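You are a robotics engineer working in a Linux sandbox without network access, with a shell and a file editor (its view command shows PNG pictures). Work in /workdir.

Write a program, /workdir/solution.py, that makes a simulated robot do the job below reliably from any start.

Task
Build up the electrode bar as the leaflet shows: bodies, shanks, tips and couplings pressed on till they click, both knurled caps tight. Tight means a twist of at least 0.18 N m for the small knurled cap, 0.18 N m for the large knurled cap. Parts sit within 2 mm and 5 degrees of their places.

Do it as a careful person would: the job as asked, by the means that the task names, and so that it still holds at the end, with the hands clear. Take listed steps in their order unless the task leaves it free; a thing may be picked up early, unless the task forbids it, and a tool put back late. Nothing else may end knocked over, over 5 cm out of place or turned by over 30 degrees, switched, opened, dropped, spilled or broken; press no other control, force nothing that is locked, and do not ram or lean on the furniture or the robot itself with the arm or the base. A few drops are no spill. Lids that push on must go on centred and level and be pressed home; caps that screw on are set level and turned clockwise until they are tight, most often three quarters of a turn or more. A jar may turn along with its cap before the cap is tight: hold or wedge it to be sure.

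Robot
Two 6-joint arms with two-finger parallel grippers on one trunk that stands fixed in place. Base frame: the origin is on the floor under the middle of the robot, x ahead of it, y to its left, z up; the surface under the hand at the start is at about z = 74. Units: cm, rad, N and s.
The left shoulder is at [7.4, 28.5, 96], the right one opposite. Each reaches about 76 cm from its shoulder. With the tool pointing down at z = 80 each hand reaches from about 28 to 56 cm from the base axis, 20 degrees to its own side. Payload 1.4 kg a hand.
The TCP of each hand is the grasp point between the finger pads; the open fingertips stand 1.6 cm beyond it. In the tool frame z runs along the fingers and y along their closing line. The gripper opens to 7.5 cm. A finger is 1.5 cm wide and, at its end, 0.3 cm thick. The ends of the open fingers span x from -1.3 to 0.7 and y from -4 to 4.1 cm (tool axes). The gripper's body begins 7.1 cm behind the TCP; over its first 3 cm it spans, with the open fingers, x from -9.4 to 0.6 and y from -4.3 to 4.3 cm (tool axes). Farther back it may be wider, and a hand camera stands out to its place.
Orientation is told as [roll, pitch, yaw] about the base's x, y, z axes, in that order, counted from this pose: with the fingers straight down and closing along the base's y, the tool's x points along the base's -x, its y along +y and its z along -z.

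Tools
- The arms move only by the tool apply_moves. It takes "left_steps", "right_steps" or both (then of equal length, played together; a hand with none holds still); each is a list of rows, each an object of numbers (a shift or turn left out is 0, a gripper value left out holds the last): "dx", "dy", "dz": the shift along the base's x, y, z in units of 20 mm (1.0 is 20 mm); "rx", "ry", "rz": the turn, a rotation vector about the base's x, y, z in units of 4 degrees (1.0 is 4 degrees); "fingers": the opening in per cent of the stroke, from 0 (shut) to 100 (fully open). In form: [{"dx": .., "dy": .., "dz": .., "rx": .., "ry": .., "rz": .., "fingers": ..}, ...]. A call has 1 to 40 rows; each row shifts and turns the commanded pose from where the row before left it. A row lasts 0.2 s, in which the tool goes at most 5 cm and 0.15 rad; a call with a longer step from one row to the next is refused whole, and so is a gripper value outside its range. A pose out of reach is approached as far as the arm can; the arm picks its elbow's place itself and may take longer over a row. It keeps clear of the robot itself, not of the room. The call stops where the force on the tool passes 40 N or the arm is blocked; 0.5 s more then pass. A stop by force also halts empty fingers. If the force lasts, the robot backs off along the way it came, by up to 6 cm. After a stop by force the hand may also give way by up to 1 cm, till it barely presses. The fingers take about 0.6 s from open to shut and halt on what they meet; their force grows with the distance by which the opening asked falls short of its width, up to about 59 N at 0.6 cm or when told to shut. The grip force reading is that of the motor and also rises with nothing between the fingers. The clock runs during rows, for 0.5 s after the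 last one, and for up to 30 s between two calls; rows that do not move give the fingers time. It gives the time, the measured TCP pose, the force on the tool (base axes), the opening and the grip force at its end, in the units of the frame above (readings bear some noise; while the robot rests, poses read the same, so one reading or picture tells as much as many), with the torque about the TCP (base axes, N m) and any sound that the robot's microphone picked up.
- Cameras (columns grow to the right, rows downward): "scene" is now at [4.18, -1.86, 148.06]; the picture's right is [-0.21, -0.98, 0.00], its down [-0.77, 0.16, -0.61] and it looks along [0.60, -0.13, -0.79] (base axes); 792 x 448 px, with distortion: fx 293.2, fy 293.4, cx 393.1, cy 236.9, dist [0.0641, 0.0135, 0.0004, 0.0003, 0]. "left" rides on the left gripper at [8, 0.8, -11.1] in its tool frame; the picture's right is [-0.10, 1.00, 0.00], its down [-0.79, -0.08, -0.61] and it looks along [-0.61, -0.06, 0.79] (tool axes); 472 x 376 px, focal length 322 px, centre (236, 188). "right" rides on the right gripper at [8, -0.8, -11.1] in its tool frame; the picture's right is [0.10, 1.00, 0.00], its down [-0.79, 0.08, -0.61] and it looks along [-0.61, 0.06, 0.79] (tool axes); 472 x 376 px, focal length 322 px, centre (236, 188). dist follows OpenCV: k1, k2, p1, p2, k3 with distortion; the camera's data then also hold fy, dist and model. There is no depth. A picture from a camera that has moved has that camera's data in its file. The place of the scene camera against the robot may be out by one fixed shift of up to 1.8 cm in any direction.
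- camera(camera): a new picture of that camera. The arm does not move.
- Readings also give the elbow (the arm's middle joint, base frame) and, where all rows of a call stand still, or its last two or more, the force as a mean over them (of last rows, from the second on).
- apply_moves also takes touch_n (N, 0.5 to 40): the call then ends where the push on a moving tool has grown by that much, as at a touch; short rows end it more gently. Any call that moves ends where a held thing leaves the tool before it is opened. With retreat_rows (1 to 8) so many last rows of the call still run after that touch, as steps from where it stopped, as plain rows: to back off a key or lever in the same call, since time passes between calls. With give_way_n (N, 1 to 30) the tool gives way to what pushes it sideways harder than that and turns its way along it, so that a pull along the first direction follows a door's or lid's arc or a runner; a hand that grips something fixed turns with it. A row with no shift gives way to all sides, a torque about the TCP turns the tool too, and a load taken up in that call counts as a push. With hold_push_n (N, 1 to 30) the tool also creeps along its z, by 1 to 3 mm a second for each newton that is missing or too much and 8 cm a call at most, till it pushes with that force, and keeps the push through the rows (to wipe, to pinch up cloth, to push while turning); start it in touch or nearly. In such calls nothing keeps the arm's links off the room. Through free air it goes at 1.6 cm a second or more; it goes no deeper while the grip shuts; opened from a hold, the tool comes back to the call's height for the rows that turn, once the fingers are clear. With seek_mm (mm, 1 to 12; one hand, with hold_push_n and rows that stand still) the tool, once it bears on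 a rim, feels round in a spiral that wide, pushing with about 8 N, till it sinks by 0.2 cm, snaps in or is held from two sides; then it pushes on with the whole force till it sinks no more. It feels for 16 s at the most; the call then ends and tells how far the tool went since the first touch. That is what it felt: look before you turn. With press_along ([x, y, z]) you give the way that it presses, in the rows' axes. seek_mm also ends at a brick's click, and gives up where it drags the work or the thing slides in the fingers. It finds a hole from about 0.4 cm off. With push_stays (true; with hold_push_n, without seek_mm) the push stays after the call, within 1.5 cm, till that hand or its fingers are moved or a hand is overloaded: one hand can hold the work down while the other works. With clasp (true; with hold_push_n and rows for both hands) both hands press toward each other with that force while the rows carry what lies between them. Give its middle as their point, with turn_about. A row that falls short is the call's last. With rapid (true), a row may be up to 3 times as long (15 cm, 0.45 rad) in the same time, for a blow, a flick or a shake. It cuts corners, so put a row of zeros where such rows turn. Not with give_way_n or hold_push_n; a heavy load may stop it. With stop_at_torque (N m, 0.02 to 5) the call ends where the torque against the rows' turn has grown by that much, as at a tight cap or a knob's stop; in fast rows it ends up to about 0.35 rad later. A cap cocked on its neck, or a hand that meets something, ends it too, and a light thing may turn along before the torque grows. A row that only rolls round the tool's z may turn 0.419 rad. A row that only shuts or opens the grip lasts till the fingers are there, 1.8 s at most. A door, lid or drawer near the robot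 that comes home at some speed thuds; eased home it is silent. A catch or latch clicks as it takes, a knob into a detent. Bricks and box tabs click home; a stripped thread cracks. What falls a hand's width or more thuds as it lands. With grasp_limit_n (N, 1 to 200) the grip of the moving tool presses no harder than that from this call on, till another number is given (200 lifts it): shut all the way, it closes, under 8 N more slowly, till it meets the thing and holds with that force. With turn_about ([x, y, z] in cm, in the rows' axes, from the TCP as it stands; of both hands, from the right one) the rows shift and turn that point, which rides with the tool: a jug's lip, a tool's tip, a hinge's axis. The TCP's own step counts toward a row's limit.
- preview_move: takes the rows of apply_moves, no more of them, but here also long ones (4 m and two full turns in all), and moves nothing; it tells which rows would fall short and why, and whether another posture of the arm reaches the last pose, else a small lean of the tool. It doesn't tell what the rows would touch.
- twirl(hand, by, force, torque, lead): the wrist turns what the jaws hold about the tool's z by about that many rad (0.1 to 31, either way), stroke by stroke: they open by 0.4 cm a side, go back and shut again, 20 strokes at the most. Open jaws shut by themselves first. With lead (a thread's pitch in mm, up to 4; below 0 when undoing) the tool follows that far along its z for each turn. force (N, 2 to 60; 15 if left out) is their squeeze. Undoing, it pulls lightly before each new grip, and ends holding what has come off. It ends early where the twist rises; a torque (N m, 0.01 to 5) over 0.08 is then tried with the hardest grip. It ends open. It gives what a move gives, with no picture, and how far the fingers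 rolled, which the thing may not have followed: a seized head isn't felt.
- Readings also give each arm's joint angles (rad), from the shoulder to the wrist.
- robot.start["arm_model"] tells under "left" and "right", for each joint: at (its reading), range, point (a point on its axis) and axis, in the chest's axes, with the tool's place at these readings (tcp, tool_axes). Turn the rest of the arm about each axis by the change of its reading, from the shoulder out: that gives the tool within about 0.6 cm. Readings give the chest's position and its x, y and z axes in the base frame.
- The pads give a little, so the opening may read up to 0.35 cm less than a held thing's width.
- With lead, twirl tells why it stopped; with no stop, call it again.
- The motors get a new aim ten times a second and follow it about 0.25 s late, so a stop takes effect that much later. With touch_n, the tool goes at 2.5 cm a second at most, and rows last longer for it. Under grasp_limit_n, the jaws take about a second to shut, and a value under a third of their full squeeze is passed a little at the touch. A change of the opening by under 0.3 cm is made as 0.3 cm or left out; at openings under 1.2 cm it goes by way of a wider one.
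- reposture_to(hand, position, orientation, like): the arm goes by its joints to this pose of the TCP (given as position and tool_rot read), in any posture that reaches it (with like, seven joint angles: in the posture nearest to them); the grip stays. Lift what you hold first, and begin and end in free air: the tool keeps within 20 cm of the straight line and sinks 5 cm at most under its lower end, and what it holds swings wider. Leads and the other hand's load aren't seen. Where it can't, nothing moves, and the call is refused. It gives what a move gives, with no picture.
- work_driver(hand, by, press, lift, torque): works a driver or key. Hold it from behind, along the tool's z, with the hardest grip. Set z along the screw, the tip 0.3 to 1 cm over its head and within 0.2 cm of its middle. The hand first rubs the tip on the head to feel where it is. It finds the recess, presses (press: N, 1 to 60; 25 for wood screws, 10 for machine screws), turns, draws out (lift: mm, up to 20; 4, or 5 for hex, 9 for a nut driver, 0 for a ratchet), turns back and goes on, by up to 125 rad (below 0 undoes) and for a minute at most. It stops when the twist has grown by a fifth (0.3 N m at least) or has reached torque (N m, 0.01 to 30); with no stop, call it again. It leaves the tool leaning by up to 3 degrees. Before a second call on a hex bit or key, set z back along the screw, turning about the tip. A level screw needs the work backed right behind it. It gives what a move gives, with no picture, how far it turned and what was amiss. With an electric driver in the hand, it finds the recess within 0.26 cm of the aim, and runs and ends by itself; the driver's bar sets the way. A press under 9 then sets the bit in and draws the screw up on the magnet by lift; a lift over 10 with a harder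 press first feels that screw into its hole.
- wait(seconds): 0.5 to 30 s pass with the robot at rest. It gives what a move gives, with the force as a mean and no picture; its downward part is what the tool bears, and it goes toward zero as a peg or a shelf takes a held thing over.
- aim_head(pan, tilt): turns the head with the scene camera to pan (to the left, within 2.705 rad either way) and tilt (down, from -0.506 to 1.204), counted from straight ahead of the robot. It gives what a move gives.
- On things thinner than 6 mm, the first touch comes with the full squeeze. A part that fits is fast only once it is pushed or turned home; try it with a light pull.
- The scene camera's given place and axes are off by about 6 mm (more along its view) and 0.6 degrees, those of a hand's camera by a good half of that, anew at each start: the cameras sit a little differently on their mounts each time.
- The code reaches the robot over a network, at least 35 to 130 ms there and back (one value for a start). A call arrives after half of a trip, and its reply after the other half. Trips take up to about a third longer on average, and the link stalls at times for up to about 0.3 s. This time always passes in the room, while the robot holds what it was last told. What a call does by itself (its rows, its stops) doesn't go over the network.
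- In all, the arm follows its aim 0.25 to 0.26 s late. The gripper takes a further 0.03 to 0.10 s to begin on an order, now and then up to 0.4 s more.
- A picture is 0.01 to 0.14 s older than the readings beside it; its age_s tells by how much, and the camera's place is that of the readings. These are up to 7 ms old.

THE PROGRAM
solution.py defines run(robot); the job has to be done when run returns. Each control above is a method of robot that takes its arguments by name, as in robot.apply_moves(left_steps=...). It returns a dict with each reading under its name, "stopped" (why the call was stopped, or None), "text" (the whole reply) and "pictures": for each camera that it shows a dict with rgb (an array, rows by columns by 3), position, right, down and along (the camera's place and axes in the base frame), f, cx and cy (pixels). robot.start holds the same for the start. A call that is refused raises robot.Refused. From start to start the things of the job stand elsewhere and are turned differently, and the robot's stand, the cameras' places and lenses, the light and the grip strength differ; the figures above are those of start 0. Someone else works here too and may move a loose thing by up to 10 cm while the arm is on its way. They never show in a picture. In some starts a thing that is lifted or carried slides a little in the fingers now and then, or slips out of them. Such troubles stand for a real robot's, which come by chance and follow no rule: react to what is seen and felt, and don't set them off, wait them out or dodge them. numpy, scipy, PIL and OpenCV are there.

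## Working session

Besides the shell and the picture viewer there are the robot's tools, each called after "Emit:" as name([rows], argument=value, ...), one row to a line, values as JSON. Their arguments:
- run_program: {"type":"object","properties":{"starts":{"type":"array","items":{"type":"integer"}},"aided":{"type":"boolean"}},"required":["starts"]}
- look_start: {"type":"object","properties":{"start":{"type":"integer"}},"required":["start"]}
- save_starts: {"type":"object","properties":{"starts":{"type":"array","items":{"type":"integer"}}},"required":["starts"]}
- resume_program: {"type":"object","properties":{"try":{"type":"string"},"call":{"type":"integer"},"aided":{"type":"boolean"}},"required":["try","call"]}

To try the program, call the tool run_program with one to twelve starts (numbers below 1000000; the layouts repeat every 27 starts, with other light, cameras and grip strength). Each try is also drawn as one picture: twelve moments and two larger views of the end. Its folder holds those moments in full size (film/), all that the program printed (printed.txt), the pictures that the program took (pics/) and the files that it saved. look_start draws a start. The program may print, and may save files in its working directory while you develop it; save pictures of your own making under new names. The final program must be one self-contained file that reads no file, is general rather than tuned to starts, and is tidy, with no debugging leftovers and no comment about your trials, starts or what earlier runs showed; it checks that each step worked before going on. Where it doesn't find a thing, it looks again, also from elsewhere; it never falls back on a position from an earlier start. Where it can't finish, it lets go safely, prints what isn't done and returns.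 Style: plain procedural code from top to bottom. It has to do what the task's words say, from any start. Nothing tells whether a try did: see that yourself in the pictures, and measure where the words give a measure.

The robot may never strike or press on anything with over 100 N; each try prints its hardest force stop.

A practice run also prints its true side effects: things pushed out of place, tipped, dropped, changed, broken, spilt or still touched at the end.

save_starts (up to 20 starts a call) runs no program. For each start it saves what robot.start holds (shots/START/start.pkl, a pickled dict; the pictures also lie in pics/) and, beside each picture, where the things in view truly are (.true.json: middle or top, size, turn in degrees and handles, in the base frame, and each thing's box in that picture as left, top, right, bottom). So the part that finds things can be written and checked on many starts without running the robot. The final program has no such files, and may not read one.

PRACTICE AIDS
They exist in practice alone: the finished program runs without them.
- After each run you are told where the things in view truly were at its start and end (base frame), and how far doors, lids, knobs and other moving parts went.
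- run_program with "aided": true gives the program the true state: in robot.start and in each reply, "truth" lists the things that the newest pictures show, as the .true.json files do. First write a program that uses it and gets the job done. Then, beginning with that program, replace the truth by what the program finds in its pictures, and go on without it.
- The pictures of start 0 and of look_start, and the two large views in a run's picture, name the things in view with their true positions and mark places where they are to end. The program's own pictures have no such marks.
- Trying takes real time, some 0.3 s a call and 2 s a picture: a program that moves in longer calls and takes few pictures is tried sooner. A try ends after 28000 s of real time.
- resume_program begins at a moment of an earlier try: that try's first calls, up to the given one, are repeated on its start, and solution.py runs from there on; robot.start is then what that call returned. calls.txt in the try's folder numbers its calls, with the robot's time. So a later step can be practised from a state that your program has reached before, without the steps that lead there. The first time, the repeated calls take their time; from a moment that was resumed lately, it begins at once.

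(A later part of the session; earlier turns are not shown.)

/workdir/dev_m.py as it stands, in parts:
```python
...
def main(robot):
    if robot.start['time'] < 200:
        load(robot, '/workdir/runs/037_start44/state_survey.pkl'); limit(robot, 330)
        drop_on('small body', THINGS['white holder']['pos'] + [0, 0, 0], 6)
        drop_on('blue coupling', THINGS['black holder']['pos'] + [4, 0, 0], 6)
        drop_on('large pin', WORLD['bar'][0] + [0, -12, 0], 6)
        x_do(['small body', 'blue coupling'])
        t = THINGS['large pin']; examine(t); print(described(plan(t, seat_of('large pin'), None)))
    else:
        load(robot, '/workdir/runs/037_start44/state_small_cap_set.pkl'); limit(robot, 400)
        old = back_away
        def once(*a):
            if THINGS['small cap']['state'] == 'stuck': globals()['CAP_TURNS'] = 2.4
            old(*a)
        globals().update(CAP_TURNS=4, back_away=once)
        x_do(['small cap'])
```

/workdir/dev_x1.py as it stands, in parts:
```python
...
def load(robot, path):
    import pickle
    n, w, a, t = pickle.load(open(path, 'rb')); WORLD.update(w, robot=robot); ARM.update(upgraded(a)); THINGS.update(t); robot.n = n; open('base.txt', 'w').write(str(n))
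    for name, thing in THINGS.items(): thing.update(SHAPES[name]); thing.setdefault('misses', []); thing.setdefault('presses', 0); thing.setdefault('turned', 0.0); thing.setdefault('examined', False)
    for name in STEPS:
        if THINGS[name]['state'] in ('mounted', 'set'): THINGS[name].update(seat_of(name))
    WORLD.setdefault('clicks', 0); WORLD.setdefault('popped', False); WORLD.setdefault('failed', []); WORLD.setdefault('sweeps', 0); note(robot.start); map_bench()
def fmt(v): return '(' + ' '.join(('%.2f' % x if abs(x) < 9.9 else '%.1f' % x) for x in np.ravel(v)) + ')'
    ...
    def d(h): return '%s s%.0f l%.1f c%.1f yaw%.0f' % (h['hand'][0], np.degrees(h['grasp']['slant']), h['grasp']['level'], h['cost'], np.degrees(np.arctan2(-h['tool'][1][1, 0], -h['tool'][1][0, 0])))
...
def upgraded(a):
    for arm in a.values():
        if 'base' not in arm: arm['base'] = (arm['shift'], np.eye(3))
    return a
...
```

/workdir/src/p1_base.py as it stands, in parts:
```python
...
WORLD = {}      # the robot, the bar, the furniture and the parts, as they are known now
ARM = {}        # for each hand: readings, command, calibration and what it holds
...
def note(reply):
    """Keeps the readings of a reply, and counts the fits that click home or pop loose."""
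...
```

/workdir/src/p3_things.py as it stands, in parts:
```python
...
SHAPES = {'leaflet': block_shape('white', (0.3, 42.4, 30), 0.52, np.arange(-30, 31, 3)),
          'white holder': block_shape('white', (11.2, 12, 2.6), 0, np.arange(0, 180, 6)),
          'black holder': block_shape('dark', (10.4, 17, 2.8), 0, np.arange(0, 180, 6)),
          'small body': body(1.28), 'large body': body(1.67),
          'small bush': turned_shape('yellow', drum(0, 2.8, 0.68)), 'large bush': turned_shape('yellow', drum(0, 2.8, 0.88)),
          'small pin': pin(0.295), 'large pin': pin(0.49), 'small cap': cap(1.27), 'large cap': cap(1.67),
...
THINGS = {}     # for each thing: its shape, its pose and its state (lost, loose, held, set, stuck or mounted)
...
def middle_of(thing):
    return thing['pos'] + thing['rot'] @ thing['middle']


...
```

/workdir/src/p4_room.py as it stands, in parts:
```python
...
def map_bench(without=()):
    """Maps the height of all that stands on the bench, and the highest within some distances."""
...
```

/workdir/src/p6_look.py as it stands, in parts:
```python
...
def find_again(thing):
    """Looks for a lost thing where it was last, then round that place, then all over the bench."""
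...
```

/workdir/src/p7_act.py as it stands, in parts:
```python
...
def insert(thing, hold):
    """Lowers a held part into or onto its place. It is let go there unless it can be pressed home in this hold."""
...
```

```bash
cd /workdir && sed -n 130,411p src/p3_things.py; cat harness.py dev_x1.py
```

```text
        size, hue = np.hypot(u, v), np.degrees(np.arctan2(v, u))

        def tint(low, high, least):
            return np.minimum(np.minimum(hue - low, high - hue) / 5, (size - least) / 0.12)

        neutral = (0.2 - np.hypot(np.maximum(u - 0.25, 0), v)) / 0.08
        olive = np.minimum(tint(-66, -30, 0.18), (0.7 - size) / 0.1)
        brass = np.minimum(tint(-75, -25, 0.33), 0.4)
        white = np.minimum(neutral, np.minimum((u - 0.12) / 0.06, (light + 0.2) / 0.25))
        pale = np.where(np.minimum(neutral, u - 0.12) > 0, light, -1.0).astype(np.float32)
        narrow = pale - cv2.morphologyEx(pale, cv2.MORPH_OPEN, np.ones((29, 29), np.uint8))
        dark = np.minimum(neutral, np.minimum((2.5 * u - light - 0.65) / 0.2, (-0.12 - light) / 0.12))
        thin = cv2.morphologyEx(light.astype(np.float32), cv2.MORPH_BLACKHAT, cv2.getStructuringElement(cv2.MORPH_ELLIPSE, (17, 17)))
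        thin = np.minimum(neutral + 0.5, (thin - np.maximum(0.4 * cv2.dilate(thin, np.ones((5, 5))), 0.2)) / 0.15)
        holder = THINGS['black holder']
        on_dark = grown(paint(np.zeros(u.shape, np.uint8), view, bar_pieces() + pieces_of(holder) * (holder['state'] != 'lost')), 3)
        view['colours'] = dict(
            ceramic=np.where(on_dark, thin, np.maximum(thin, dark)),
            beige=np.minimum(np.minimum(neutral, (u - 0.12) / 0.06), np.minimum((narrow - 0.2) / 0.15, (light + 0.6) / 0.25)),
            copper=np.max([tint(-54, -14, 0.36), olive, np.minimum(white, np.minimum((light - 0.4) / 0.1, 0.4))], axis=0),
            yellow=tint(-90, -54, 0.36), red=np.maximum(tint(-18, 12, 0.6), brass), blue=np.maximum(tint(70, 140, 0.22), brass),
            dark=dark, white=white,
            bench=np.minimum((0.14 - u) / 0.05, (0.14 - np.abs(v)) / 0.05))
    return np.clip(view['colours'][colour], -1, 1).astype(np.float32)


def block_boxes():
    """The bar and the holders: each one's pose, and its lowest and highest corner."""
    holders = [(box['pos'], box['rot'], -box['half'], box['half']) for box in map(THINGS.get, HOLDERS) if box['state'] != 'lost']
    return [(*WORLD['bar'], np.r_[-BAR_HALF, 0], np.r_[BAR_HALF, BAR_TOP]), *holders]


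def behind_blocks(points, eye):
    """Which points the bar or a holder hides."""
    return np.any([hidden_by_box((points - pos) @ rot, (eye - pos) @ rot, low, high) for pos, rot, low, high in block_boxes()], axis=0)


def ground_under(point):
    """The height of the bench, or of the block that stands there."""
    return TABLE + max(np.all(np.abs((point - pos) @ rot)[:2] < high[:2]) * (high - low)[2] for pos, rot, low, high in block_boxes())


def clutter(view, thing):
    """The pixels where the thing can't be told from what else is known, and those where parts or blocks may hide it."""
    alike, parts, blocks = arm_mask(view), *np.zeros((2, *view['image'].shape[:2]), np.uint8)
    bar, plate = bar_pieces()
    paint(alike if thing['colour'] == 'copper' else blocks, view, [bar])
    if thing['colour'] == 'dark':
        alike |= paint(np.zeros_like(blocks), view, [plate]) & ~blocks
    for known in THINGS.values():
        if known['name'] != thing['name'] and known['state'] != 'lost':
            same = known['colour'] in (thing['colour'], 'white' if thing['colour'] in ('dark', 'beige') else '') or known['name'] == 'leaflet'
            paint(alike if same else blocks if known['name'] in HOLDERS else parts, view, pieces_of(known))
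    return grown(alike, 2), grown(parts, 1), grown(blocks, 1)


def outline(view, thing):
    """Points along the thing's outline in a picture, their pixels and their outward normals."""
    hulls = []
    for piece in pieces_of(thing):
        corners = piece[cv2.convexHull(project(view, piece).astype(np.float32), returnPoints=False).ravel()]
        pixels = project(view, corners)
        sides = np.roll(pixels, -1, 0) - pixels
        hulls.append((corners, pixels, unit(sides[:, ::-1] * [1, -1]), np.r_[0, np.cumsum(np.linalg.norm(sides, axis=1))]))
    spacing = max(2.0, sum(hull[3][-1] for hull in hulls) / 200)
    found = []
    for corners, _, normals, run in hulls:
        where = np.interp(np.arange(spacing / 2, run[-1], spacing), run, np.arange(len(run)))
        side = where.astype(int)
        points = corners[side] + (where % 1)[:, None] * (np.roll(corners, -1, 0) - corners)[side]
        pixels = project(view, points)
        beyond = pixels + 1.2 * normals[side]
        free = np.all([((beyond[:, None] - hull[1]) * hull[2]).sum(2).max(1) > 0 for hull in hulls], axis=0)
        found.append((points[free], pixels[free], normals[side][free]))
    return [np.concatenate(column) for column in zip(*found)]


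def refine(thing, view, prior, reaches=(0.6, 0.4, 0.25, 0.15, 0.15), mask=None):
    """Moves a copy of the thing till its outline fits. It gets the share of edges that agree, and that was in view."""
    thing, start = dict(thing, fit=0.0, seen=0.0), thing
    if not in_picture(view, middle_of(thing), thing['extent'] / 2):
        return thing
    image = 20 * evidence(view, thing['colour'])[..., None]
    if mask is None:
        alike, parts, blocks = clutter(view, thing)
        mask = alike | parts | blocks * bool(thing['colour'] not in ('ceramic', 'beige') and middle_of(thing)[2] < TABLE + HOLDER_TOP)
    grain = max(0.08, thing['extent'] / 60)
    for reach in reaches:
        middle = middle_of(thing)
        points, pixels, normals = outline(view, thing)
        seen = unmasked(mask, pixels) & ('half' in thing or ~behind_blocks(points, view['pos']))
        if seen.sum() < 8:
            return dict(start, fit=0.0, seen=0.0)
        scale = max(1.0, grain * view['f'] / np.linalg.norm(middle - view['pos']))
        shifts, strengths = find_edges(image, pixels[seen], normals[seen], round(scale * reach / 0.08), -np.ones((seen.sum(), 1)))
        slopes = edge_slopes(view, points[seen], normals[seen], middle)
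        step, information, fit = robust_step(slopes / scale, shifts / scale, strengths, reach / 0.08, prior, change_of(start, thing))
        thing = dict(changed(thing, step), fit=fit, seen=seen.mean(), information=information)
    return thing


def sharpen(thing, view, prior, start, mask):
    """Fits a thing that is nearly right to the picture's plain edges, which are finer than those of its colour."""
    for reach in (4, 3, 2, 2):
        points, pixels, normals = outline(view, thing)
        seen = unmasked(mask, pixels) & ~behind_blocks(points, view['pos'])
        if seen.sum() < 8:
            return dict(thing, fit=0.0, seen=0.0)
        shifts, strengths = find_edges(view['image'], pixels[seen], normals[seen], reach, np.zeros((seen.sum(), 3)))
        slopes = edge_slopes(view, points[seen], normals[seen], middle_of(thing))
        step, _, fit = robust_step(slopes, shifts, strengths, reach, prior, change_of(start, thing))
        thing = dict(changed(thing, step), fit=fit, seen=seen.mean())
    return thing


def change_of(thing, moved):
    return np.r_[middle_of(moved) - middle_of(thing), turn_vector(moved['rot'] @ thing['rot'].T)]


def changed(thing, step):
    return placed(thing, middle_of(thing) + step[:3], turn(step[3:]) @ thing['rot'], thing['sunk'])


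def in_picture(view, point, radius=0.0):
    depth = (point - view['pos']) @ view['rot'][:, 2]
    return depth > 5 and (np.abs(project(view, point) - view['centre']) < view['centre'] + radius * view['f'] / depth).all()


def resting_prior(thing, height, aside=2.0):
    """How freely a thing at rest may differ from its guessed pose, given how well its height and its place are known."""
    tilt = 0.005 if thing['rot'][2, 2] > 0.8 and not thing['sunk'] else height / 4
    return spread(aside, aside, height, tilt, tilt, 0.15 * aside)


def weighed(view, thing):
    """The evidence for the thing, without what else is known."""
    alike, parts, blocks = clutter(view, thing)
    image = evidence(view, thing['colour'])
    return np.where(parts | blocks, np.maximum(image, 0), image) * (alike == 0)


def in_reach(points, distance):
    return (points[..., 0] > 22) & (np.hypot(points[..., 0] - 6, np.abs(points[..., 1]) - 30) < distance)


def seeds(view, image, thing, fallen):
    """The places on the bench where patches of the picture could be the thing. If it has fallen, it may be on a block."""
    patches = cv2.morphologyEx((image > 0.45).astype(np.uint8), cv2.MORPH_CLOSE, np.ones((3, 3), np.uint8))
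    count, labels, stats, _ = cv2.connectedComponentsWithStats(patches)
    depth = cv2.blur(patches.astype(np.float32), (2 * int(thing['extent']) + 3,) * 2)
    grounds = [TABLE] + [TABLE + (high - low)[2] for *_, low, high in block_boxes() if fallen]
    for label, ground in product(np.flatnonzero(stats[:, 4] > 12)[1:], grounds):
        rows, columns = np.nonzero(labels == label)
        weights = depth[rows, columns] ** 4
        place = at_height(view, np.array([columns @ weights, rows @ weights]) / weights.sum(), ground + thing['rests'][-1][1])
        area = stats[label, 4] * (np.linalg.norm(place - view['pos']) / view['f']) ** 2
        if 0.03 < area / thing['extent'] ** 2 < 8 and in_reach(place, 90 if 'half' in thing else 74) and ground in (TABLE, ground_under(place)):
            yield place, ground


def best_rest(thing, seed, ground, views, images):
    """The thing in that resting pose near a seed in which it covers most evidence. That area is its merit."""
    cell = max(0.2, thing['extent'] / 30)
    shift, half = 14, int(0.65 * thing['extent'] / cell) + 6
    grid = np.stack(np.meshgrid(*[np.arange(-half - shift, half + shift + 1) * cell] * 2, [0.0]), -1)[:, :, 0] + seed
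    maps = []
    for view, image in zip(views, images):
        if in_picture(view, seed):
            pixels = project(view, grid)
            maps.append((view, sample(image, pixels) * unmasked(np.zeros(image.shape), pixels)))
    maps = sorted(maps, key=lambda pair: -np.abs(pair[1][half:-half, half:-half]).sum())[:3]
    best = dict(thing, merit=0.0)
    for rot, height in thing['rests'] if maps else ():
        usual = (rot[2, 2] > 0.8) == stands(thing) and 'tube' not in thing['name']
        if not (usual or thing['upset']):
            continue
        guess, score = placed(thing, np.r_[seed[:2], ground + height], rot), 0
        for view, flat in maps:
            stencil, down = np.zeros((8 * half + 4,) * 2, np.uint8), view['pos'][2] - seed[2]
            for piece in pieces_of(guess):
                cast = view['pos'] + (piece - view['pos']) * down / np.maximum(view['pos'][2] - piece[:, 2:], 1) - seed
                cv2.fillConvexPoly(stencil, cv2.convexHull(np.rint(32 * (cast[:, :2] / cell + half) + 12).astype(np.int32)), 255, shift=3)
            stencil = cv2.resize(stencil, None, fx=0.25, fy=0.25, interpolation=cv2.INTER_AREA).astype(np.float32) / 255
            cover = cv2.matchTemplate(flat, stencil, cv2.TM_CCORR)
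            score = score + (0.9 * cv2.dilate(cover, np.ones((3, 3))) + 0.1 * cover) * cell ** 2 * down / np.linalg.norm(view['pos'] - seed) / len(maps)
        score *= 1 if usual else 0.7
        row, column = np.unravel_index(np.argmax(score), score.shape)
        if score[row, column] > best['merit']:
            best = dict(guess, merit=score[row, column], pos=guess['pos'] + cell * np.array([column - shift, row - shift, 0]))
    return dict(best, fit=None)


def fuse(thing, views, height):
    """Fits a thing at rest in each picture, and weighs the results."""
    matrix, vector, fits = resting_prior(thing, height), np.zeros(6), [(0.0, 1e-3)]
    for view in views:
        found = refine(thing, view, resting_prior(thing, min(height, 0.15)))
        fits.append((found['fit'], found['seen']))
        if found['fit'] > 0.45 and found['seen'] > 0.3:
            ray = np.r_[middle_of(found) - view['pos'], 0, 0, 0]
            noise = np.diag([(0.006 * np.linalg.norm(ray)) ** 2] * 3 + [0.01 ** 2] * 3) + np.outer(ray, ray) * 0.06 ** 2
            weight = np.linalg.inv(np.linalg.inv(found['information'] + spread(9, 9, 9, 2, 2, 2)) + noise)
            matrix, vector = matrix + weight, vector + weight @ change_of(thing, found)
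    fit, seen = np.transpose(fits)
    return dict(changed(thing, np.linalg.solve(matrix, vector)), fit=fit @ seen ** 2 / (seen @ seen), seen=seen.max())


def near_blocks(points):
    """Whether any of these points is over or beside the bar's plate or a holder."""
    areas = [(WORLD['bar'], PLATE_HALF)] + [((THINGS[name]['pos'], THINGS[name]['rot']), THINGS[name]['half'][:2]) for name in HOLDERS]
    return any((np.abs(((points - pos) @ rot)[..., :2]) < half + 0.8).all(-1).any() for (pos, rot), half in areas)


def settle(thing, views):
    """Refines a thing that was just found. It may stand or lie on a block, and lie either way round."""
    along = thing['pos'] + np.outer(np.linspace(0, 2, 5), thing['rot'] @ thing['middle'])
    guesses, height = [thing], 0.05
    if 'drums' in thing and not thing['sunk'] and near_blocks(along):
        foot = np.vstack(pieces_of(thing))[:, 2].min() - TABLE
        guesses += [dict(thing, pos=thing['pos'] + (level - foot) * UP) for level in (0, PLATE_TOP) if abs(level - foot) > 0.2]
        height = 0.3
    found = dict(max((fuse(guess, views, height) for guess in guesses), key=lambda guess: guess['fit']), lead=1.0)
    if len(thing['pieces']) > 1 and abs(thing['rot'][2, 2]) < 0.5:
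        back = fuse(placed(found, middle_of(found), found['rot'] @ about(0, np.pi)), views, height)
        found = dict(back if back['fit'] > found['fit'] else found, lead=abs(back['fit'] - found['fit']))
    return found


def in_holder(tubes):
    """The tubes in their holes of the black holder, which may stand either way round."""
    holder = THINGS['black holder']
    for tube, way in product(tubes, (1, -1) if holder['state'] != 'lost' else ()):
        foot = np.r_[holder['pos'][:2] + way * holder['rot'][:2, :2] @ TUBE_HOLES[tube['name']], TABLE + TUBE_FOOT]
        yield dict(tube, pos=foot, rot=np.eye(3), sunk=HOLDER_TOP - TUBE_FOOT, merit=50.0, fit=None)


def standing(pins, views, images):
    """The pins at the places where most pictures show a thin, dark upright."""
    votes = weights = 0
    for view, image in zip(views, images):
        image = cv2.dilate(image, np.ones((3, 3)))
        for level in np.arange(0.9, 4.2, 0.6):
            places = bench_grid(TABLE + level, 0.3)
            vote = laid_out(view, image, places) * (np.linalg.norm(places - view['pos'], axis=-1) < 50)
            votes, weights = votes + vote, weights + np.abs(vote)
    votes = cv2.blur(votes / (weights + 6), (2, 2)) * in_reach(places, 74)
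    ring = cv2.circle(np.zeros((11, 11), np.uint8), (5, 5), 5, 1)
    votes -= 0.7 * cv2.dilate(votes, ring)
    for _ in range(6):
        best = np.unravel_index(np.argmax(votes), votes.shape)
        for pin, foot in product(pins, (0, PLATE_TOP) if near_blocks(places[best]) else (0,)):
            yield dict(pin, pos=np.r_[places[best][:2], TABLE + foot], rot=np.eye(3), sunk=0.0, merit=5 * votes[best], fit=None)
        votes[np.linalg.norm(places - places[best], axis=-1) < 2] = -1


def search(names, views):
    """Looks for lost things in these pictures, the plainest first."""
    for colour in dict.fromkeys(THINGS[name]['colour'] for name in names):
        guesses = {}
        while lost := [THINGS[name] for name in names if THINGS[name]['state'] == 'lost' and THINGS[name]['colour'] == colour]:
            images = [weighed(view, lost[0]) for view in views]
            fallen = any(thing['upset'] for thing in lost)
            for guess in in_holder(lost) if colour == 'beige' else standing(lost, views, images) if colour == 'ceramic' else ():
                guesses.setdefault((guess['name'], *guess['pos']), guess)
            for place, ground in [seed for view, image in zip(views, images) for seed in seeds(view, image, lost[0], fallen)]:
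                for thing in lost:
                    if all(np.linalg.norm(place - key[1:]) > 1.8 for key in guesses if key[0] == thing['name']):
                        guesses[(thing['name'], *place)] = best_rest(thing, place, ground, views, images)
            while guesses:
                key = max(guesses, key=lambda key: guesses[key]['merit'])
                found = guesses[key]
                if found['merit'] <= 0.2 or found['fit'] is not None:
                    break
                found = settle(found, views)
                misses = sum(np.linalg.norm(place - middle_of(found)) < 2.5 for place in found['misses'])
                merit = found['merit'] * found['fit'] ** 2 * 0.4 ** misses
                guesses[key] = dict(found, merit=merit * (found['fit'] > 0.5 and found['seen'] > 0.4))
            if not guesses or found['merit'] <= 0.2:
                break
            THINGS[found['name']].update(found, state='loose', examined=False)
            guesses = {key: guess for key, guess in guesses.items() if key[0] != found['name']
                       and np.linalg.norm(middle_of(guess) - middle_of(found)) > (guess['extent'] + found['extent']) / 2 + 1}


def run(robot):
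    import sys, pickle, time, traceback
    np.set_printoptions(precision=2, suppress=True, linewidth=200)
    real = sys.stdout; sys.stdout = open('out.txt', 'w', buffering=1); t0 = time.time()
    f = open('log.pkl', 'wb'); pickle.dump(('start', {}, robot.start), f)
    class Proxy:
        Refused = robot.Refused; start = robot.start; n = 0; truth = robot.start.get('truth'); t = 0
        def __getattr__(s, name):
            def g(**k):
                r = getattr(robot, name)(**k); s.n += 1
                pickle.dump((name, k, r), f); f.flush()
                if r.get('truth'): s.truth = r['truth']
                s.t = r.get('time', s.t)
                ex = [l for l in r['text'].split('\n') if not l.startswith(('time', 'left_', 'right_', 'chest', 'head', 'left joints', 'right joints', 'taken', 'stops so far'))]
                if ex: print(f'   !! #{s.n} t={s.t}', name, {a: b for a, b in k.items() if 'steps' not in a}, ex)
                return r
            return g
    try:
        main(Proxy())
    except (Enough, Trouble) as e:
        print('ENDED', repr(e))
    except Exception:
        print(traceback.format_exc()); print('CRASH', file=real)
    print('real', round(time.time() - t0), 'cpu', round(time.process_time())); sys.stdout = real


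def save(tag):
    import pickle
    pickle.dump((WORLD['robot'].n, {k: v for k, v in WORLD.items() if k not in ('robot', 'heights')}, ARM, THINGS), open(f"state_{tag.replace(' ', '_')}.pkl", 'wb')); open('saved.txt', 'a').write(f"{tag} {WORLD['robot'].n}\n")
def load(robot, path):
    import pickle
    n, w, a, t = pickle.load(open(path, 'rb')); WORLD.update(w, robot=robot); ARM.update(upgraded(a)); THINGS.update(t); robot.n = n; open('base.txt', 'w').write(str(n))
    for name, thing in THINGS.items(): thing.update(SHAPES[name]); thing.setdefault('misses', []); thing.setdefault('presses', 0); thing.setdefault('turned', 0.0); thing.setdefault('examined', False)
    for name in STEPS:
        if THINGS[name]['state'] in ('mounted', 'set'): THINGS[name].update(seat_of(name))
    WORLD.setdefault('clicks', 0); WORLD.setdefault('popped', False); WORLD.setdefault('failed', []); WORLD.setdefault('sweeps', 0); note(robot.start); map_bench()
def fmt(v): return '(' + ' '.join(('%.2f' % x if abs(x) < 9.9 else '%.1f' % x) for x in np.ravel(v)) + ')'
def show(hand, tag, target=None):
    p, r = pose(hand); a = ARM[hand]
    print(f"  #{WORLD['robot'].n}", tag, fmt(p) if target is None else 'err ' + fmt(p - target[0]) + ' %.1fdeg' % np.degrees(np.linalg.norm(turn_vector(r @ target[1].T))), 'gap', a['gap'])
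def true_of(name):
    w = name.split()
    return [t for t in WORLD['robot'].truth or [] if t['name'].split()[-1] == w[-1] and (w[-1] == 'tip' or t['name'].split()[0] == w[0])]
def off_truth(thing):
    c = true_of(thing['name']); m = middle_of(thing)
    if not c: return ''
    u = min(c, key=lambda u: np.linalg.norm(u['centre'] - m))
    return 'T[%s t%.0f/%d]' % (' '.join('%.2f' % x for x in m - u['centre']), np.degrees(angle_between(thing['rot'][:, 2], UP)), u['tilt'])
def snap(view, thing, half=4.0, size=240):
    import os
    os.makedirs('snap', exist_ok=True)
    m = middle_of(thing); c = project(view, m); r = max(half, .7 * thing['extent']) * view['f'] / np.linalg.norm(m - view['pos']); k = size / (2 * r)
    M = np.array([[-k, 0, size / 2 + k * c[0]], [0, -k, size / 2 + k * c[1]]])
    im = cv2.warpAffine(np.clip(view['image'], 0, 255).astype(np.uint8), M, (size, size), flags=cv2.INTER_CUBIC)
    for p in outline(view, thing)[1]: cv2.circle(im, tuple(int(round(x)) for x in M @ np.r_[p, 1]), 0, (255, 0, 255), 1)
    cv2.imwrite('snap/%04d.png' % WORLD['robot'].n, im[..., ::-1])
    import pickle
    pickle.dump(({k: v for k, v in view.items() if k not in ('image', 'colours')}, {k: v for k, v in WORLD.items() if k not in ('robot', 'heights')}, ARM, THINGS, thing, WORLD['robot'].truth), open('snap/%04d.pkl' % WORLD['robot'].n, 'wb'))
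    return '#%d' % WORLD['robot'].n
def described(leg):
    def d(h): return '%s s%.0f l%.1f c%.1f yaw%.0f' % (h['hand'][0], np.degrees(h['grasp']['slant']), h['grasp']['level'], h['cost'], np.degrees(np.arctan2(-h['tool'][1][1, 0], -h['tool'][1][0, 0])))
    return '%.1f %s -> %s %s' % (leg['cost'], d(leg['pick']), d(leg['drop']), '' if leg['place'] is None else fmt(middle_of(leg['place'])))
def report():
    for h, a in ARM.items(): print(h, len(a['sightings']), fmt(np.degrees(a['offset'])), fmt(np.degrees(turn_vector(a['base'][1])[:2])), fmt(a['mount'][0]))
    print('bar', fmt(WORLD['bar'][0]), fmt(np.degrees(turn_vector(WORLD['bar'][1]))), 'lost', lost_things())
def x_do(names):
    for name in names:
        print('==', name, 't', WORLD['robot'].t)
        mount(THINGS[name])
        save(name)
def force_command(hand, q, F, point, M=np.zeros(3)):
    pos, rot, points, axes = true_chain(hand, q)
    tau = np.cross(axes, point - points) @ np.asarray(F, float) / 100 + axes @ M
    return forward(hand, q + tau / JOINT_STIFFNESS)
def load_at(robot, run, n):
    import pickle
    view, w, a, t, thing, truth = pickle.load(open(f'/workdir/runs/{run}/snap/{n:04d}.pkl', 'rb'))
    WORLD.update(w, robot=robot); ARM.update(upgraded(a)); THINGS.update(t); robot.n = n; open('base.txt', 'w').write(str(n))
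    for name, x in THINGS.items(): x.update(SHAPES[name]); x.setdefault('misses', []); x.setdefault('presses', 0); x.setdefault('turned', 0.0); x.setdefault('examined', False)
    WORLD.setdefault('failed', []); WORLD.setdefault('sweeps', 0)
    note(robot.start); map_bench()
def final():
    if 'bar' not in WORLD: return
    view = photograph('scene'); save('end')
    print('== end t', WORLD['robot'].t, 'clicks', WORLD['clicks'])
    for name in STEPS: print('  end', name, off_truth(seat_of(name)))
def upgraded(a):
    for arm in a.values():
        if 'base' not in arm: arm['base'] = (arm['shift'], np.eye(3))
    return a
class Enough(Exception): pass
def limit(robot, calls):
    last, old = robot.n + calls, note
    def counted(reply):
        if WORLD['robot'].n > last: raise Enough()
        return old(reply)
    globals()['note'] = counted
def resume_job(robot, jobs):
    """jobs: (run, state tag or snap number, parts, call limit); the one whose time fits is run"""
    def when(run, tag):
        n = tag if isinstance(tag, int) else int([l for l in open(f'/workdir/runs/{run}/saved.txt') if l.rsplit(' ', 1)[0] == tag][-1].split()[-1])
        return float([l for l in open(f'/workdir/runs/{run}/calls.txt') if l.split()[0] == str(n)][0].split()[1])
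    run, tag, names, calls = min(jobs, key=lambda j: abs(when(*j[:2]) - robot.start['time']))
    print('resuming', run, tag)
    load_at(robot, run, tag) if isinstance(tag, int) else load(robot, f"/workdir/runs/{run}/state_{tag.replace(' ', '_')}.pkl")
    limit(robot, calls); x_do(names)
```

```bash
cd /workdir && cat lib.py; sed -n 1,129p src/p3_things.py; ls runs/044_start44 runs/044_start44/pics | head -60
```

```text
# offline helpers: load the sources and replay logs
import glob, pickle, json, os, sys
import numpy as np, cv2
np.set_printoptions(precision=2, suppress=True, linewidth=200)
for _f in sorted(glob.glob('/workdir/src/p*.py')):
    exec(compile(open(_f).read(), _f, 'exec'))
def records(run):
    out = []
    with open(f'/workdir/runs/{run}/log.pkl', 'rb') as f:
        while True:
            try: out.append(pickle.load(f))
            except EOFError: return out
def reset(start):
    ARM.clear(); WORLD.clear(); WORLD['clicks'] = 0; WORLD['popped'] = False
    for hand in SIDE:
        ARM[hand] = dict(offset=np.zeros(6), base=(np.zeros(3), np.eye(3)), slack=np.zeros(6), mount=nominal_mount(hand), sightings=[], calibrated=False, held=None)
    note(start)
    for hand in SIDE: ARM[hand]['command'] = ARM[hand]['read']
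def layout(n):
    things = {}
    for f in glob.glob(f'/workdir/shots/{n}/pics/*.true.json'):
        for t in json.load(open(f))['things']: things[(t['name'], tuple(t['centre']))] = t
    return list(things.values())
def montage(tiles, cols, path):
    H = max(t.shape[0] for t in tiles); W = max(t.shape[1] for t in tiles)
    tiles = [np.pad(np.clip(t, 0, 255).astype(np.uint8), ((0, H - t.shape[0]), (0, W - t.shape[1]), (0, 0))) for t in tiles]
    while len(tiles) % cols: tiles.append(tiles[0] * 0)
    cv2.imwrite(path, np.vstack([np.hstack(tiles[i:i + cols]) for i in range(0, len(tiles), cols)])[..., ::-1])
def replay_survey(run, hands=('right', 'left')):
    R = records(run); reset(R[0][2]); views = []
    for hand in SIDE: fit_mount(hand, [make_view(hand, R[0][2]['pictures'][hand])])
    for i, (name, k, r) in enumerate(R[1:], 1):
        note(r)
        if name != 'camera': continue
        v = make_view(k['camera'], r['pictures'][k['camera']]); v['n'] = i; v['raw'] = r['pictures'][k['camera']]['rgb']; views.append(v)
        if v['name'] == 'scene': find_bar(v); continue
        if v['name'] not in hands: continue
        own = [u for u in views if u['name'] == v['name']]
        if len(own) <= 4:
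            sight_bar(v, arm_mask(v, 6)); calibrate()
            if len(own) == 4: fit_mount(v['name'], own); ARM[v['name']]['calibrated'] = True; calibrate()
    for v in views: place_view(v)
    return views
def part_axis(t):
    a, b = np.radians(t['yaw']), np.radians(t['tilt'])
    return np.array([-np.cos(a) * np.sin(b), -np.sin(a) * np.sin(b), np.cos(b)])
def fresh_things():
    THINGS.clear()
    for name, shape in SHAPES.items(): THINGS[name] = dict(shape, name=name, state='lost', pos=np.zeros(3), rot=np.eye(3), sunk=0.0)
def short_name(n):
    w = n.split()
    return 'tip' if w[-1] == 'tip' else w[0] + ' ' + w[-1]
def drawn(view, things=None, k=1):
    im = cv2.resize(np.clip(view.get('raw', view['image']), 0, 255).astype(np.uint8), None, fx=k, fy=k, interpolation=cv2.INTER_CUBIC)
    for t in things if things is not None else THINGS.values():
        if t['state'] == 'lost' or not in_picture(view, middle_of(t), 5): continue
        px = (outline(view, t)[1] + .5) * k - .5
        for p in px: cv2.circle(im, (int(round(p[0])), int(round(p[1]))), 0, (255, 0, 255), 1)
    return im if view['name'] == 'scene' else np.ascontiguousarray(im[::-1, ::-1])
def compare(truth):
    for t in THINGS.values():
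        c = [u for u in truth if short_name(u['name']) == short_name(t['name'])]
        if t['state'] == 'lost': print(f"{t['name']:14s} LOST", [u['centre'] for u in c]); continue
        m = middle_of(t); u = min(c, key=lambda u: np.linalg.norm(u['centre'] - m)) if c else None
        print(f"{t['name']:14s} {m} fit {t['fit']:.2f} seen {t['seen']:.2f} axis {t['rot'][:,2]}", '' if u is None else f"err {m - u['centre']} dir {t['rot'][:,2] @ part_axis(u):.2f}")
def replay006(n, skip=1):
    L = pickle.load(open(f'/workdir/runs/006_start{n}/log.pkl', 'rb')); S = pickle.load(open(f'/workdir/shots/{n}/start.pkl', 'rb'))
    reset(S); views = []
    WORLD['bar'] = (np.array([46.8, -12, 74.]), about(2, -0.03))
    for d in L:
        note(d['r'])
        v = make_view(d['cam'], d['pic']); v['raw'] = d['pic']['rgb']; views.append(v)
    views = [v for v in views if v['name'] != 'scene']
    for h in SIDE: fit_mount(h, [v for v in views if v['name'] == h][::3])
    for v in views[::skip]:
        place_view(v); c = sight_bar(v, arm_mask(v, 6)); v['cam'] = c; calibrate()
        if len(ARM[v['name']]['sightings']) >= 4: ARM[v['name']]['calibrated'] = True
    for v in views: place_view(v)
    return views
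def true_thing(t):
    name = short_name(t['name']); name = 'first tip' if name == 'tip' else name
    if 'holder' in name: return None
    ax = part_axis(t) * (-1 if name == 'long shank' else 1)
    return placed(dict(SHAPES[name], name=name, state='loose'), np.array(t['centre']), axis_frame(ax), 2.2 if 'tube' in name else 0.0)
def closeup(view, thing, half=4.0, size=200, ev=False):
    m = middle_of(thing); c = project(view, m); r = half * view['f'] / np.linalg.norm(m - view['pos']); k = size / (2 * r)
    M = np.array([[-k, 0, size / 2 + k * c[0]], [0, -k, size / 2 + k * c[1]]])
    src = np.clip(view.get('raw', view['image']), 0, 255).astype(np.uint8) if not ev else np.dstack([(127 + 127 * weighed(view, thing)).astype(np.uint8)] * 3)
    im = cv2.warpAffine(src, M, (size, size), flags=cv2.INTER_CUBIC)
    for p in outline(view, thing)[1]: cv2.circle(im, tuple(int(round(x)) for x in M @ np.r_[p, 1]), 0, (255, 0, 255), 1)
    cv2.putText(im, '%s %.2f' % (thing['name'], thing.get('fit', 0)), (2, 10), 0, .4, (255, 255, 0), 1)
    return im
exec(open('/workdir/dev_x1.py').read())
class _R: truth = None; n = 0; t = 0
def load_snap(run, n):
    view, w, a, t, thing, truth = pickle.load(open(f'/workdir/runs/{run}/snap/{n:04d}.pkl', 'rb'))
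    WORLD.clear(); ARM.clear(); THINGS.clear(); WORLD.update(w, robot=_R); ARM.update(upgraded(a)); THINGS.update(t); _R.truth = truth; _R.n = n
    for name, x in THINGS.items(): x.update(SHAPES[name]); x.setdefault('misses', []); x.setdefault('presses', 0); x.setdefault('turned', 0.0); x.setdefault('examined', False)
    thing.update(SHAPES[thing['name']])
    R = _cache.setdefault(run, None) or records(run); _cache[run] = R
    base = int(open(f'/workdir/runs/{run}/base.txt').read()) if os.path.exists(f'/workdir/runs/{run}/base.txt') else 0
    i = n - base
    while R[i][0] != 'camera': i -= 1
    view['raw'] = R[i][2]['pictures'][view['name']]['rgb']; view['image'] = cv2.GaussianBlur(view['raw'].astype(np.float32), (0, 0), 0.6)
    return view, thing
_cache = {}
def with_bar(view, camera, k=2, things=()):
    im = cv2.resize(view['raw'], None, fx=k, fy=k, interpolation=cv2.INTER_CUBIC)
    for p in (project(camera, BAR_EDGES[0]) + .5) * k - .5: cv2.circle(im, (int(round(p[0])), int(round(p[1]))), 1, (0, 255, 255), -1)
    for t in things:
        for p in (outline(view, t)[1] + .5) * k - .5: cv2.circle(im, (int(round(p[0])), int(round(p[1]))), 0, (255, 0, 255), 1)
    return np.ascontiguousarray(im[::-1, ::-1])
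def survey_views(run):
    R = records(run)
    n, w, a, t = pickle.load(open(f'/workdir/runs/{run}/state_survey.pkl', 'rb'))
    reset(R[0][2]); WORLD.update(w, robot=_R); THINGS.clear(); THINGS.update(t); WORLD['clicks'] = 0
    upgraded(a)
    for h in a: ARM[h].update({k: a[h][k] for k in ('offset', 'base', 'mount')})
    for name, x in THINGS.items(): x.update(SHAPES[name]); x.setdefault('misses', []); x.setdefault('presses', 0); x.setdefault('turned', 0.0); x.setdefault('examined', False); x.setdefault('upset', False)
    views = []
    for i, (name, k, r) in enumerate(R[1:n + 1], 1):
        note(r)
        if name != 'camera' or k['camera'] == 'scene': continue
        v = make_view(k['camera'], r['pictures'][k['camera']]); v['raw'] = r['pictures'][k['camera']]['rgb']; v['n'] = i; views.append(v)
    truth = {}
    for name, k, r in R[:n + 1]:
        for t in r.get('truth') or []: truth[(t['name'], tuple(np.round(np.array(t['centre']) / 2)))] = t
    return views, list(truth.values())
class Replay:
    """feeds recorded replies back"""
    def __init__(s, run): s.R = records(run); s.start = s.R[0][2]; s.n = 0; s.truth = None; s.t = 0
    def __getattr__(s, name):
        def g(**k):
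            s.n += 1; assert s.R[s.n][0] == name, (s.n, name, s.R[s.n][0]); return s.R[s.n][2]
        return g
def all_truth(run, upto=None):
    truth = {}
    for name, k, r in records(run)[:upto]:
        for t in r.get('truth') or []: truth.setdefault((t['name'], tuple(np.round(np.array(t['centre']) / 3)) if 'tip' in t['name'] else 0), t)
    return list(truth.values())
def load_state(run, tag):
    n, w, a, t = pickle.load(open(f'/workdir/runs/{run}/state_{tag.replace(" ", "_")}.pkl', 'rb'))
    WORLD.clear(); ARM.clear(); THINGS.clear(); WORLD.update(w, robot=_R); ARM.update(upgraded(a)); THINGS.update(t)
    for name, x in THINGS.items(): x.update(SHAPES[name]); x.setdefault('misses', []); x.setdefault('presses', 0); x.setdefault('turned', 0.0); x.setdefault('examined', False)
    map_bench(); return n
def plan_view(thing, half=12, k=2, size=300):
    H = WORLD['heights'][..., 0]; m = middle_of(thing); i, j = heights_at(m)
    im = cv2.applyColorMap((np.clip((H - TABLE) / 8, 0, 1) * 255 * (H > 0)).astype(np.uint8), cv2.COLORMAP_VIRIDIS)[..., ::-1].copy()
    for piece in pieces_of(thing): cv2.polylines(im, [cv2.convexHull(np.stack(heights_at(piece)[::-1], -1).astype(np.int32))], True, (255, 0, 0))
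    r = int(half / MAP_CELL); im = np.pad(im, ((r, r), (r, r), (0, 0)))[i:i + 2 * r, j:j + 2 * r][::-1, ::-1]
    return cv2.resize(np.ascontiguousarray(im), (size, size), interpolation=cv2.INTER_NEAREST)


# ---------------------------------------------------------------------------------------------- things

def turned_shape(colour, *pieces, dip=0.0):
    """A turned part. Each piece is a convex run of (height, radius) from the end that goes in first. Lying, its top may dip."""
    angles = np.arange(20) * np.pi / 10
    ring = np.stack([np.cos(angles), np.sin(angles), 0 * angles], -1) * 1.008
    radius = max(r for piece in pieces for _, r in piece)
    length = max(z for piece in pieces for z, _ in piece)
    lying = [(about(2, yaw) @ about(1, np.pi / 2 + dip), radius - dip / 3) for yaw in np.radians(np.arange(0, 360, 15))]
    return dict(colour=colour, radius=radius, length=length, middle=np.array([0, 0, length / 2]), extent=length,
                pieces=[np.vstack([ring * r + z * UP for z, r in piece]) for piece in pieces],
                drums=np.array([(piece[0][0], piece[-1][0], max(r for _, r in piece)) for piece in pieces]),
                rests=[(np.eye(3), length / 2)] + lying)


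def block_shape(colour, size, tilt, yaws):
    half = np.array(size) / 2
    corners = box_corners(-half, half)
    height = -(corners @ about(1, tilt).T)[:, 2].min()
    return dict(colour=colour, half=half, middle=np.zeros(3), extent=max(size), pieces=[corners],
                rests=[(about(2, yaw) @ about(1, tilt), height) for yaw in np.radians(yaws)])


def drum(low, high, radius):
    return [(low, radius - 0.05), (low + 0.05, radius), (high - 0.05, radius), (high, radius - 0.05)]


def body(r):
    return turned_shape('copper', drum(0, 1.6, 0.78), drum(1.6, 3.58, r), drum(3.58, 4.36, r - 0.35))


def pin(r):
    collar, point = [(1.6, r + 0.35), (1.84, r + 0.35)], [(1.84, r), (3.5, r), (4.17, 0.35 * r)]
    return turned_shape('ceramic', drum(0, 1.6, r), collar, point, dip=0.2)


def cap(r):
    return turned_shape('copper', [(0, r), (2.55, r), (2.8, r - 0.2)])


def shank(length):
    return turned_shape('copper', drum(0, 1.6, 0.78), drum(1.6, length - 1.05, 1.07), drum(length - 1.05, length, 0.7))


def coupling(colour):
    sleeve = [(1.35, 0.9), (1.43, 0.98), (3.4, 0.98), (3.55, 0.83)]
    return turned_shape(colour, drum(0, 1.35, 0.5), sleeve, drum(3.55, 3.98, 0.51), [(3.98, 0.5), (4.03, 0.55), (4.64, 0.55), (4.74, 0.45)])


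TIP = turned_shape('copper', [(0, 0.97), (1.6, 0.97), (1.85, 0.9), (2.14, 0.57), (2.28, 0.2)])
SHAPES = {'leaflet': block_shape('white', (0.3, 42.4, 30), 0.52, np.arange(-30, 31, 3)),
          'white holder': block_shape('white', (11.2, 12, 2.6), 0, np.arange(0, 180, 6)),
          'black holder': block_shape('dark', (10.4, 17, 2.8), 0, np.arange(0, 180, 6)),
          'small body': body(1.28), 'large body': body(1.67),
          'small bush': turned_shape('yellow', drum(0, 2.8, 0.68)), 'large bush': turned_shape('yellow', drum(0, 2.8, 0.88)),
          'small pin': pin(0.295), 'large pin': pin(0.49), 'small cap': cap(1.27), 'large cap': cap(1.67),
          'long tube': turned_shape('beige', drum(0, 7.8, 0.35)), 'short tube': turned_shape('beige', drum(0, 5.8, 0.35)),
          'long shank': shank(7.56), 'short shank': shank(5.56), 'first tip': TIP, 'second tip': TIP,
          'blue coupling': coupling('blue'), 'red coupling': coupling('red')}
HOLDERS = ('white holder', 'black holder')
FURNITURE = ('leaflet', *HOLDERS)
TUBE_HOLES = {'long tube': (-2.8, -6.0), 'short tube': (-2.8, 0.0)}
TUBE_FOOT, HOLDER_TOP = 0.6, 2.8

# The leaflet's order. For each part: its hole, the height of its foot on the bar, how far above
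# that it meets what it goes into or over, and how it is fastened.
STEPS = {'small body': ('SMALL', 2.6, (1.6,), 'press'), 'large body': ('LARGE', 2.6, (1.6,), 'press'),
         'small bush': ('SMALL', 5.2, (1.8,), None), 'large bush': ('LARGE', 5.2, (1.8,), None),
         'small pin': ('SMALL', 6.4, (1.6,), None), 'large pin': ('LARGE', 6.4, (1.6,), None),
         'small cap': ('SMALL', 6.7, (3.9, 1.6), 'screw'), 'large cap': ('LARGE', 6.7, (3.9, 1.6), 'screw'),
         'long tube': ('LONG', 1.3, (2.9, 1.3), None), 'short tube': ('SHORT', 1.3, (2.9, 1.3), None),
         'long shank': ('LONG', 2.6, (6.5, 1.6), 'press'), 'short shank': ('SHORT', 2.6, (4.5, 1.6), 'press'),
         'first tip': ('LONG', 9.2, (0.98,), 'press'), 'second tip': ('SHORT', 7.2, (0.98,), 'press'),
         'blue coupling': ('IN', 2.85, (1.35,), 'press'), 'red coupling': ('OUT', 2.85, (1.35,), 'press')}

THINGS = {}     # for each thing: its shape, its pose and its state (lost, loose, held, set, stuck or mounted)


def holder_of(thing):
    return next((hand for hand, arm in ARM.items() if arm['held'] == thing['name']), None)


def middle_of(thing):
    return thing['pos'] + thing['rot'] @ thing['middle']


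def placed(thing, middle, rot, sunk=0.0):
    """A copy of the thing at another pose. So much of its lower end is sunk out of sight."""
    return dict(thing, pos=middle - rot @ thing['middle'], rot=rot, sunk=sunk)


def pieces_of(thing):
    floor = [-np.inf, -np.inf, thing['sunk'] or -np.inf]
    return [thing['pos'] + np.maximum(piece, floor) @ thing['rot'].T for piece in thing['pieces']]


def stands(thing):
    """Whether the thing is one that stands on the bench rather than lies."""
    return not thing['name'].endswith(('body', 'tube', 'shank', 'coupling'))


def weight_of(thing):
    low, high, radius = thing['drums'].T
    return np.pi * radius ** 2 @ (high - low) * (0.065 if thing['colour'] == 'copper' else 0.02)


def seat_of(name, bar=None):
    """A copy of the part at its place on the bar."""
    hole, height, entries, _ = STEPS[name]
    pos, rot = compose(bar or WORLD['bar'], np.array([0, HOLES[hole][0], height]), np.eye(3))
    sunk = entries[0] if name.endswith(('bush', 'pin')) else max(BAR_TOP - height, 0.0)
    return dict(THINGS[name], pos=pos, rot=rot, sunk=sunk, entries=entries)


def bar_pieces():
    pos, rot = WORLD['bar']
    return [pos + box_corners((*-half, 0), (*half, top)) @ rot.T for half, top in ((BAR_HALF, BAR_TOP), (PLATE_HALF, PLATE_TOP))]


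def evidence(view, colour):
    """For each pixel, from -1 to 1: has it this colour? Colours are judged against the bench's."""
    if 'colours' not in view:
        log = np.log(view['image'] + 10)
        tones = np.stack([log[..., 0] - log[..., 1], log[..., 2] - log[..., 1], log[..., 1]], -1)
        grey = np.median(tones[arm_mask(view) > 0], axis=0)
        bench = (tones[..., 0] < grey[0] - 0.14) & (np.abs(tones[..., 1] - grey[1]) < 0.16) & (tones[..., 2] > 4.1)
        u, v, light = np.moveaxis(tones - (np.median(tones[bench], axis=0) if bench.sum() > 2000 else [-0.24, 0, 4.85]), -1, 0)
runs/044_start44:
base.txt
calls.txt
film
film.png
log.pkl
out.txt
pics
printed.txt
solution.py

runs/044_start44/pics:
098_right.json
098_right.png
100_scene.json
100_scene.png
103_right.json
103_right.png
107_right.json
107_right.png
110_right.json
110_right.png
114_right.json
114_right.png
117_right.json
117_right.png
121_right.json
121_right.png
124_right.json
124_right.png
128_right.json
128_right.png
131_right.json
131_right.png
134_right.json
134_right.png
138_right.json
138_right.png
141_right.json
141_right.png
146_left.json
146_left.png
150_left.json
150_left.png
156_left.json
156_left.png
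161_left.json
161_left.png
165_left.json
165_left.png
168_left.json
168_left.png
172_left.json
172_left.png
```

```bash
cd /workdir && head -3 runs/037_start44/saved.txt; head -30 runs/044_start44/calls.txt | cut -c1-100; sed -n 76,118p runs/037_start44/calls.txt | cut -c1-70 | awk '{printf "%s | ", $0} END {print ""}'; diff <(sed -n '/^def seeds/,/^def best_rest/p' runs/037_start44/solution.py) <(sed -n '/^def seeds/,/^def best_rest/p' src/p3_things.py)
```

```text
survey 78
small body set 173
small body 192
1 2.5 s apply_moves
2 5.5 s apply_moves
3 6.7 s aim_head
4 6.8 s camera
5 11.3 s apply_moves
6 12.1 s apply_moves
7 12.2 s camera
8 13.7 s apply_moves
9 18.3 s apply_moves
10 19.1 s apply_moves
11 19.2 s camera
12 20.5 s apply_moves
13 26.0 s apply_moves
14 26.8 s apply_moves
15 26.9 s camera
16 28.3 s apply_moves
17 32.9 s apply_moves
18 33.7 s apply_moves
19 33.9 s camera
20 35.4 s apply_moves
21 37.8 s apply_moves
22 38.6 s apply_moves
23 38.7 s camera
24 42.8 s apply_moves
25 43.6 s apply_moves
26 43.8 s camera
27 46.4 s apply_moves
28 47.4 s apply_moves
29 48.2 s apply_moves
30 48.3 s camera
76 113.8 s apply_moves | 77 114.6 s apply_moves | 78 114.7 s camera | 79 134.6 s apply_moves | 80 134.7 s camera | 81 138.2 s apply_moves | 82 139.1 s apply_moves | 83 139.2 s camera | 84 141.8 s apply_moves | 85 142.7 s apply_moves | 86 142.8 s camera | 87 146.2 s apply_moves | 88 147.0 s apply_moves | 89 147.2 s camera | 90 149.4 s apply_moves | 91 150.2 s apply_moves | 92 150.4 s camera | 93 154.6 s apply_moves | 94 155.4 s apply_moves | 95 155.5 s camera | 96 159.2 s apply_moves | 97 160.0 s apply_moves | 98 160.2 s camera | 99 163.1 s apply_moves | 100 163.9 s apply_moves | 101 164.1 s camera | 102 166.1 s apply_moves | 103 166.9 s apply_moves | 104 167.1 s camera |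 105 169.5 s apply_moves | 106 170.3 s apply_moves | 107 170.5 s camera | 108 172.9 s apply_moves | 109 173.8 s apply_moves | 110 173.9 s camera | 111 175.9 s apply_moves | 112 176.8 s apply_moves | 113 176.9 s camera | 114 182.1 s apply_moves | 115 182.9 s apply_moves | 116 183.0 s camera | 117 189.0 s apply_moves | 118 190.1 s apply_moves | 
1,2c1,2
< def seeds(view, image, thing, height):
<     """The places on the bench where patches of the picture could be the thing."""
---
> def seeds(view, image, thing, fallen):
>     """The places on the bench where patches of the picture could be the thing. If it has fallen, it may be on a block."""
6c6,7
<     for label in np.flatnonzero(stats[:, 4] > 12)[1:]:
---
>     grounds = [TABLE] + [TABLE + (high - low)[2] for *_, low, high in block_boxes() if fallen]
>     for label, ground in product(np.flatnonzero(stats[:, 4] > 12)[1:], grounds):
9c10
<         place = at_height(view, np.array([columns @ weights, rows @ weights]) / weights.sum(), height)
---
>         place = at_height(view, np.array([columns @ weights, rows @ weights]) / weights.sum(), ground + thing['rests'][-1][1])
11,12c12,13
<         if 0.03 < area / thing['extent'] ** 2 < 8 and in_reach(place, 90 if 'half' in thing else 74):
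<             yield place
---
>         if 0.03 < area / thing['extent'] ** 2 < 8 and in_reach(place, 90 if 'half' in thing else 74) and ground in (TABLE, ground_under(place)):
>             yield place, ground
15c16
< def best_rest(thing, seed, views, images):
---
> def best_rest(thing, seed, ground, views, images):
```

```bash
cd /workdir && cat > tmp/r44.py <<'E'
import sys; sys.path.insert(0,'/workdir')
from lib import *
import time
class RP(Replay):
    pass
rp = RP('044_start44')
import lib
n, w, a, t = pickle.load(open('/workdir/runs/037_start44/state_survey.pkl','rb'))
WORLD.update(w, robot=rp); ARM.update(upgraded(a)); THINGS.update(t)
for name, thing in THINGS.items(): thing.update(SHAPES[name]); thing.setdefault('misses', []); thing.setdefault('presses', 0); thing.setdefault('turned', 0.0); thing.setdefault('examined', False)
note(rp.start); map_bench()
print({k:(v['state'], fmt(middle_of(v))) for k,v in THINGS.items()})
old = lib.search
def s2(names, views):
    t0=time.time(); old(names, views); print('search', names, len(views), [THINGS[n]['state'] for n in names], round(time.time()-t0,1))
    pickle.dump((views, {k: v for k, v in WORLD.items() if k not in ('robot',)}, ARM, THINGS), open('/workdir/tmp/r44_%d.pkl' % len(views),'wb'))
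lib.search = s2
try: lib.find_again(THINGS['small body'])
except Exception as e: print(repr(e))
print({k:(v['state'], fmt(middle_of(v))) for k,v in THINGS.items()})
E
python3 tmp/r44.py 2>&1 | cut -c1-1500
```

```text
{'leaflet': ('loose', '(75.7 -6.12 87.1)'), 'white holder': ('loose', '(53.9 -29.0 75.3)'), 'black holder': ('loose', '(54.8 25.4 75.4)'), 'small body': ('lost', '(0.00 0.00 2.18)'), 'large body': ('loose', '(40.2 -34.5 75.7)'), 'small bush': ('loose', '(56.3 3.89 75.4)'), 'large bush': ('loose', '(32.0 -22.2 75.4)'), 'small pin': ('loose', '(36.7 -19.1 76.1)'), 'large pin': ('loose', '(35.0 -32.7 76.1)'), 'small cap': ('loose', '(34.4 -14.1 75.4)'), 'large cap': ('loose', '(45.7 -19.1 75.4)'), 'long tube': ('loose', '(48.5 28.4 78.5)'), 'short tube': ('loose', '(54.9 28.3 77.5)'), 'long shank': ('loose', '(55.9 -6.69 75.1)'), 'short shank': ('lost', '(0.00 0.00 2.78)'), 'first tip': ('loose', '(60.9 -4.79 75.2)'), 'second tip': ('loose', '(59.7 -15.4 75.2)'), 'blue coupling': ('loose', '(31.8 18.6 75.0)'), 'red coupling': ('loose', '(61.5 9.61 75.0)')}
search ['leaflet'] 1 ['loose'] 0.1
search ['white holder'] 1 ['loose'] 0.1
search ['black holder'] 1 ['loose'] 0.1
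search ['small body', 'short shank'] 12 ['lost', 'lost'] 1.2
  resync l (0.36 0.37 -0.59 -0.12 -0.58 0.96) (0.32 0.37 -0.57 -0.06 -0.64 0.92) bend 91 48
  resync l (-0.47 -2.00 6.07 -2.91 -1.15 -1.16) (-0.42 -1.93 4.59 -2.52 -1.07 -1.05) bend 34 53
search ['small body', 'short shank'] 19 ['lost', 'lost'] 1.3
Trouble('the small body is nowhere to be seen')
{'leaflet': ('loose', '(76.1 -5.91 87.1)'), 'white holder': ('loose', '(54.0 -28.9 75.3)'), 'black holder': ('loose', '(54.6 25.5 75.4)'), 'small body': ('lost', '(0.00 0.00 2.18)'), 'large body': ('loose', '(40.2 -34.5 75.7)'), 'small bush': ('loose', '(56.3 3.89 75.4)'), 'large bush': ('loose', '(32.0 -22.2 75.4)'), 'small pin': ('loose', '(36.7 -19.1 76.1)'), 'large pin': ('loose', '(35.0 -32.7 76.1)'), 'small cap': ('loose', '(34.4 -14.1 75.4)'), 'large cap': ('loose', '(45.7 -19.1 75.4)'), 'long tube': ('loose', '(48.5 28.4 78.5)'), 'short tube': ('loose', '(54.9 28.3 77.5)'), 'long shank': ('loose', '(55.9 -6.69 75.1)'), 'short shank': ('lost', '(0.00 0.00 2.78)'), 'first tip': ('loose', '(60.9 -4.79 75.2)'), 'second tip': ('loose', '(59.7 -15.4 75.2)'), 'blue coupling': ('loose', '(31.8 18.6 75.0)'), 'red coupling': ('loose', '(61.5 9.61 75.0)')}
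```

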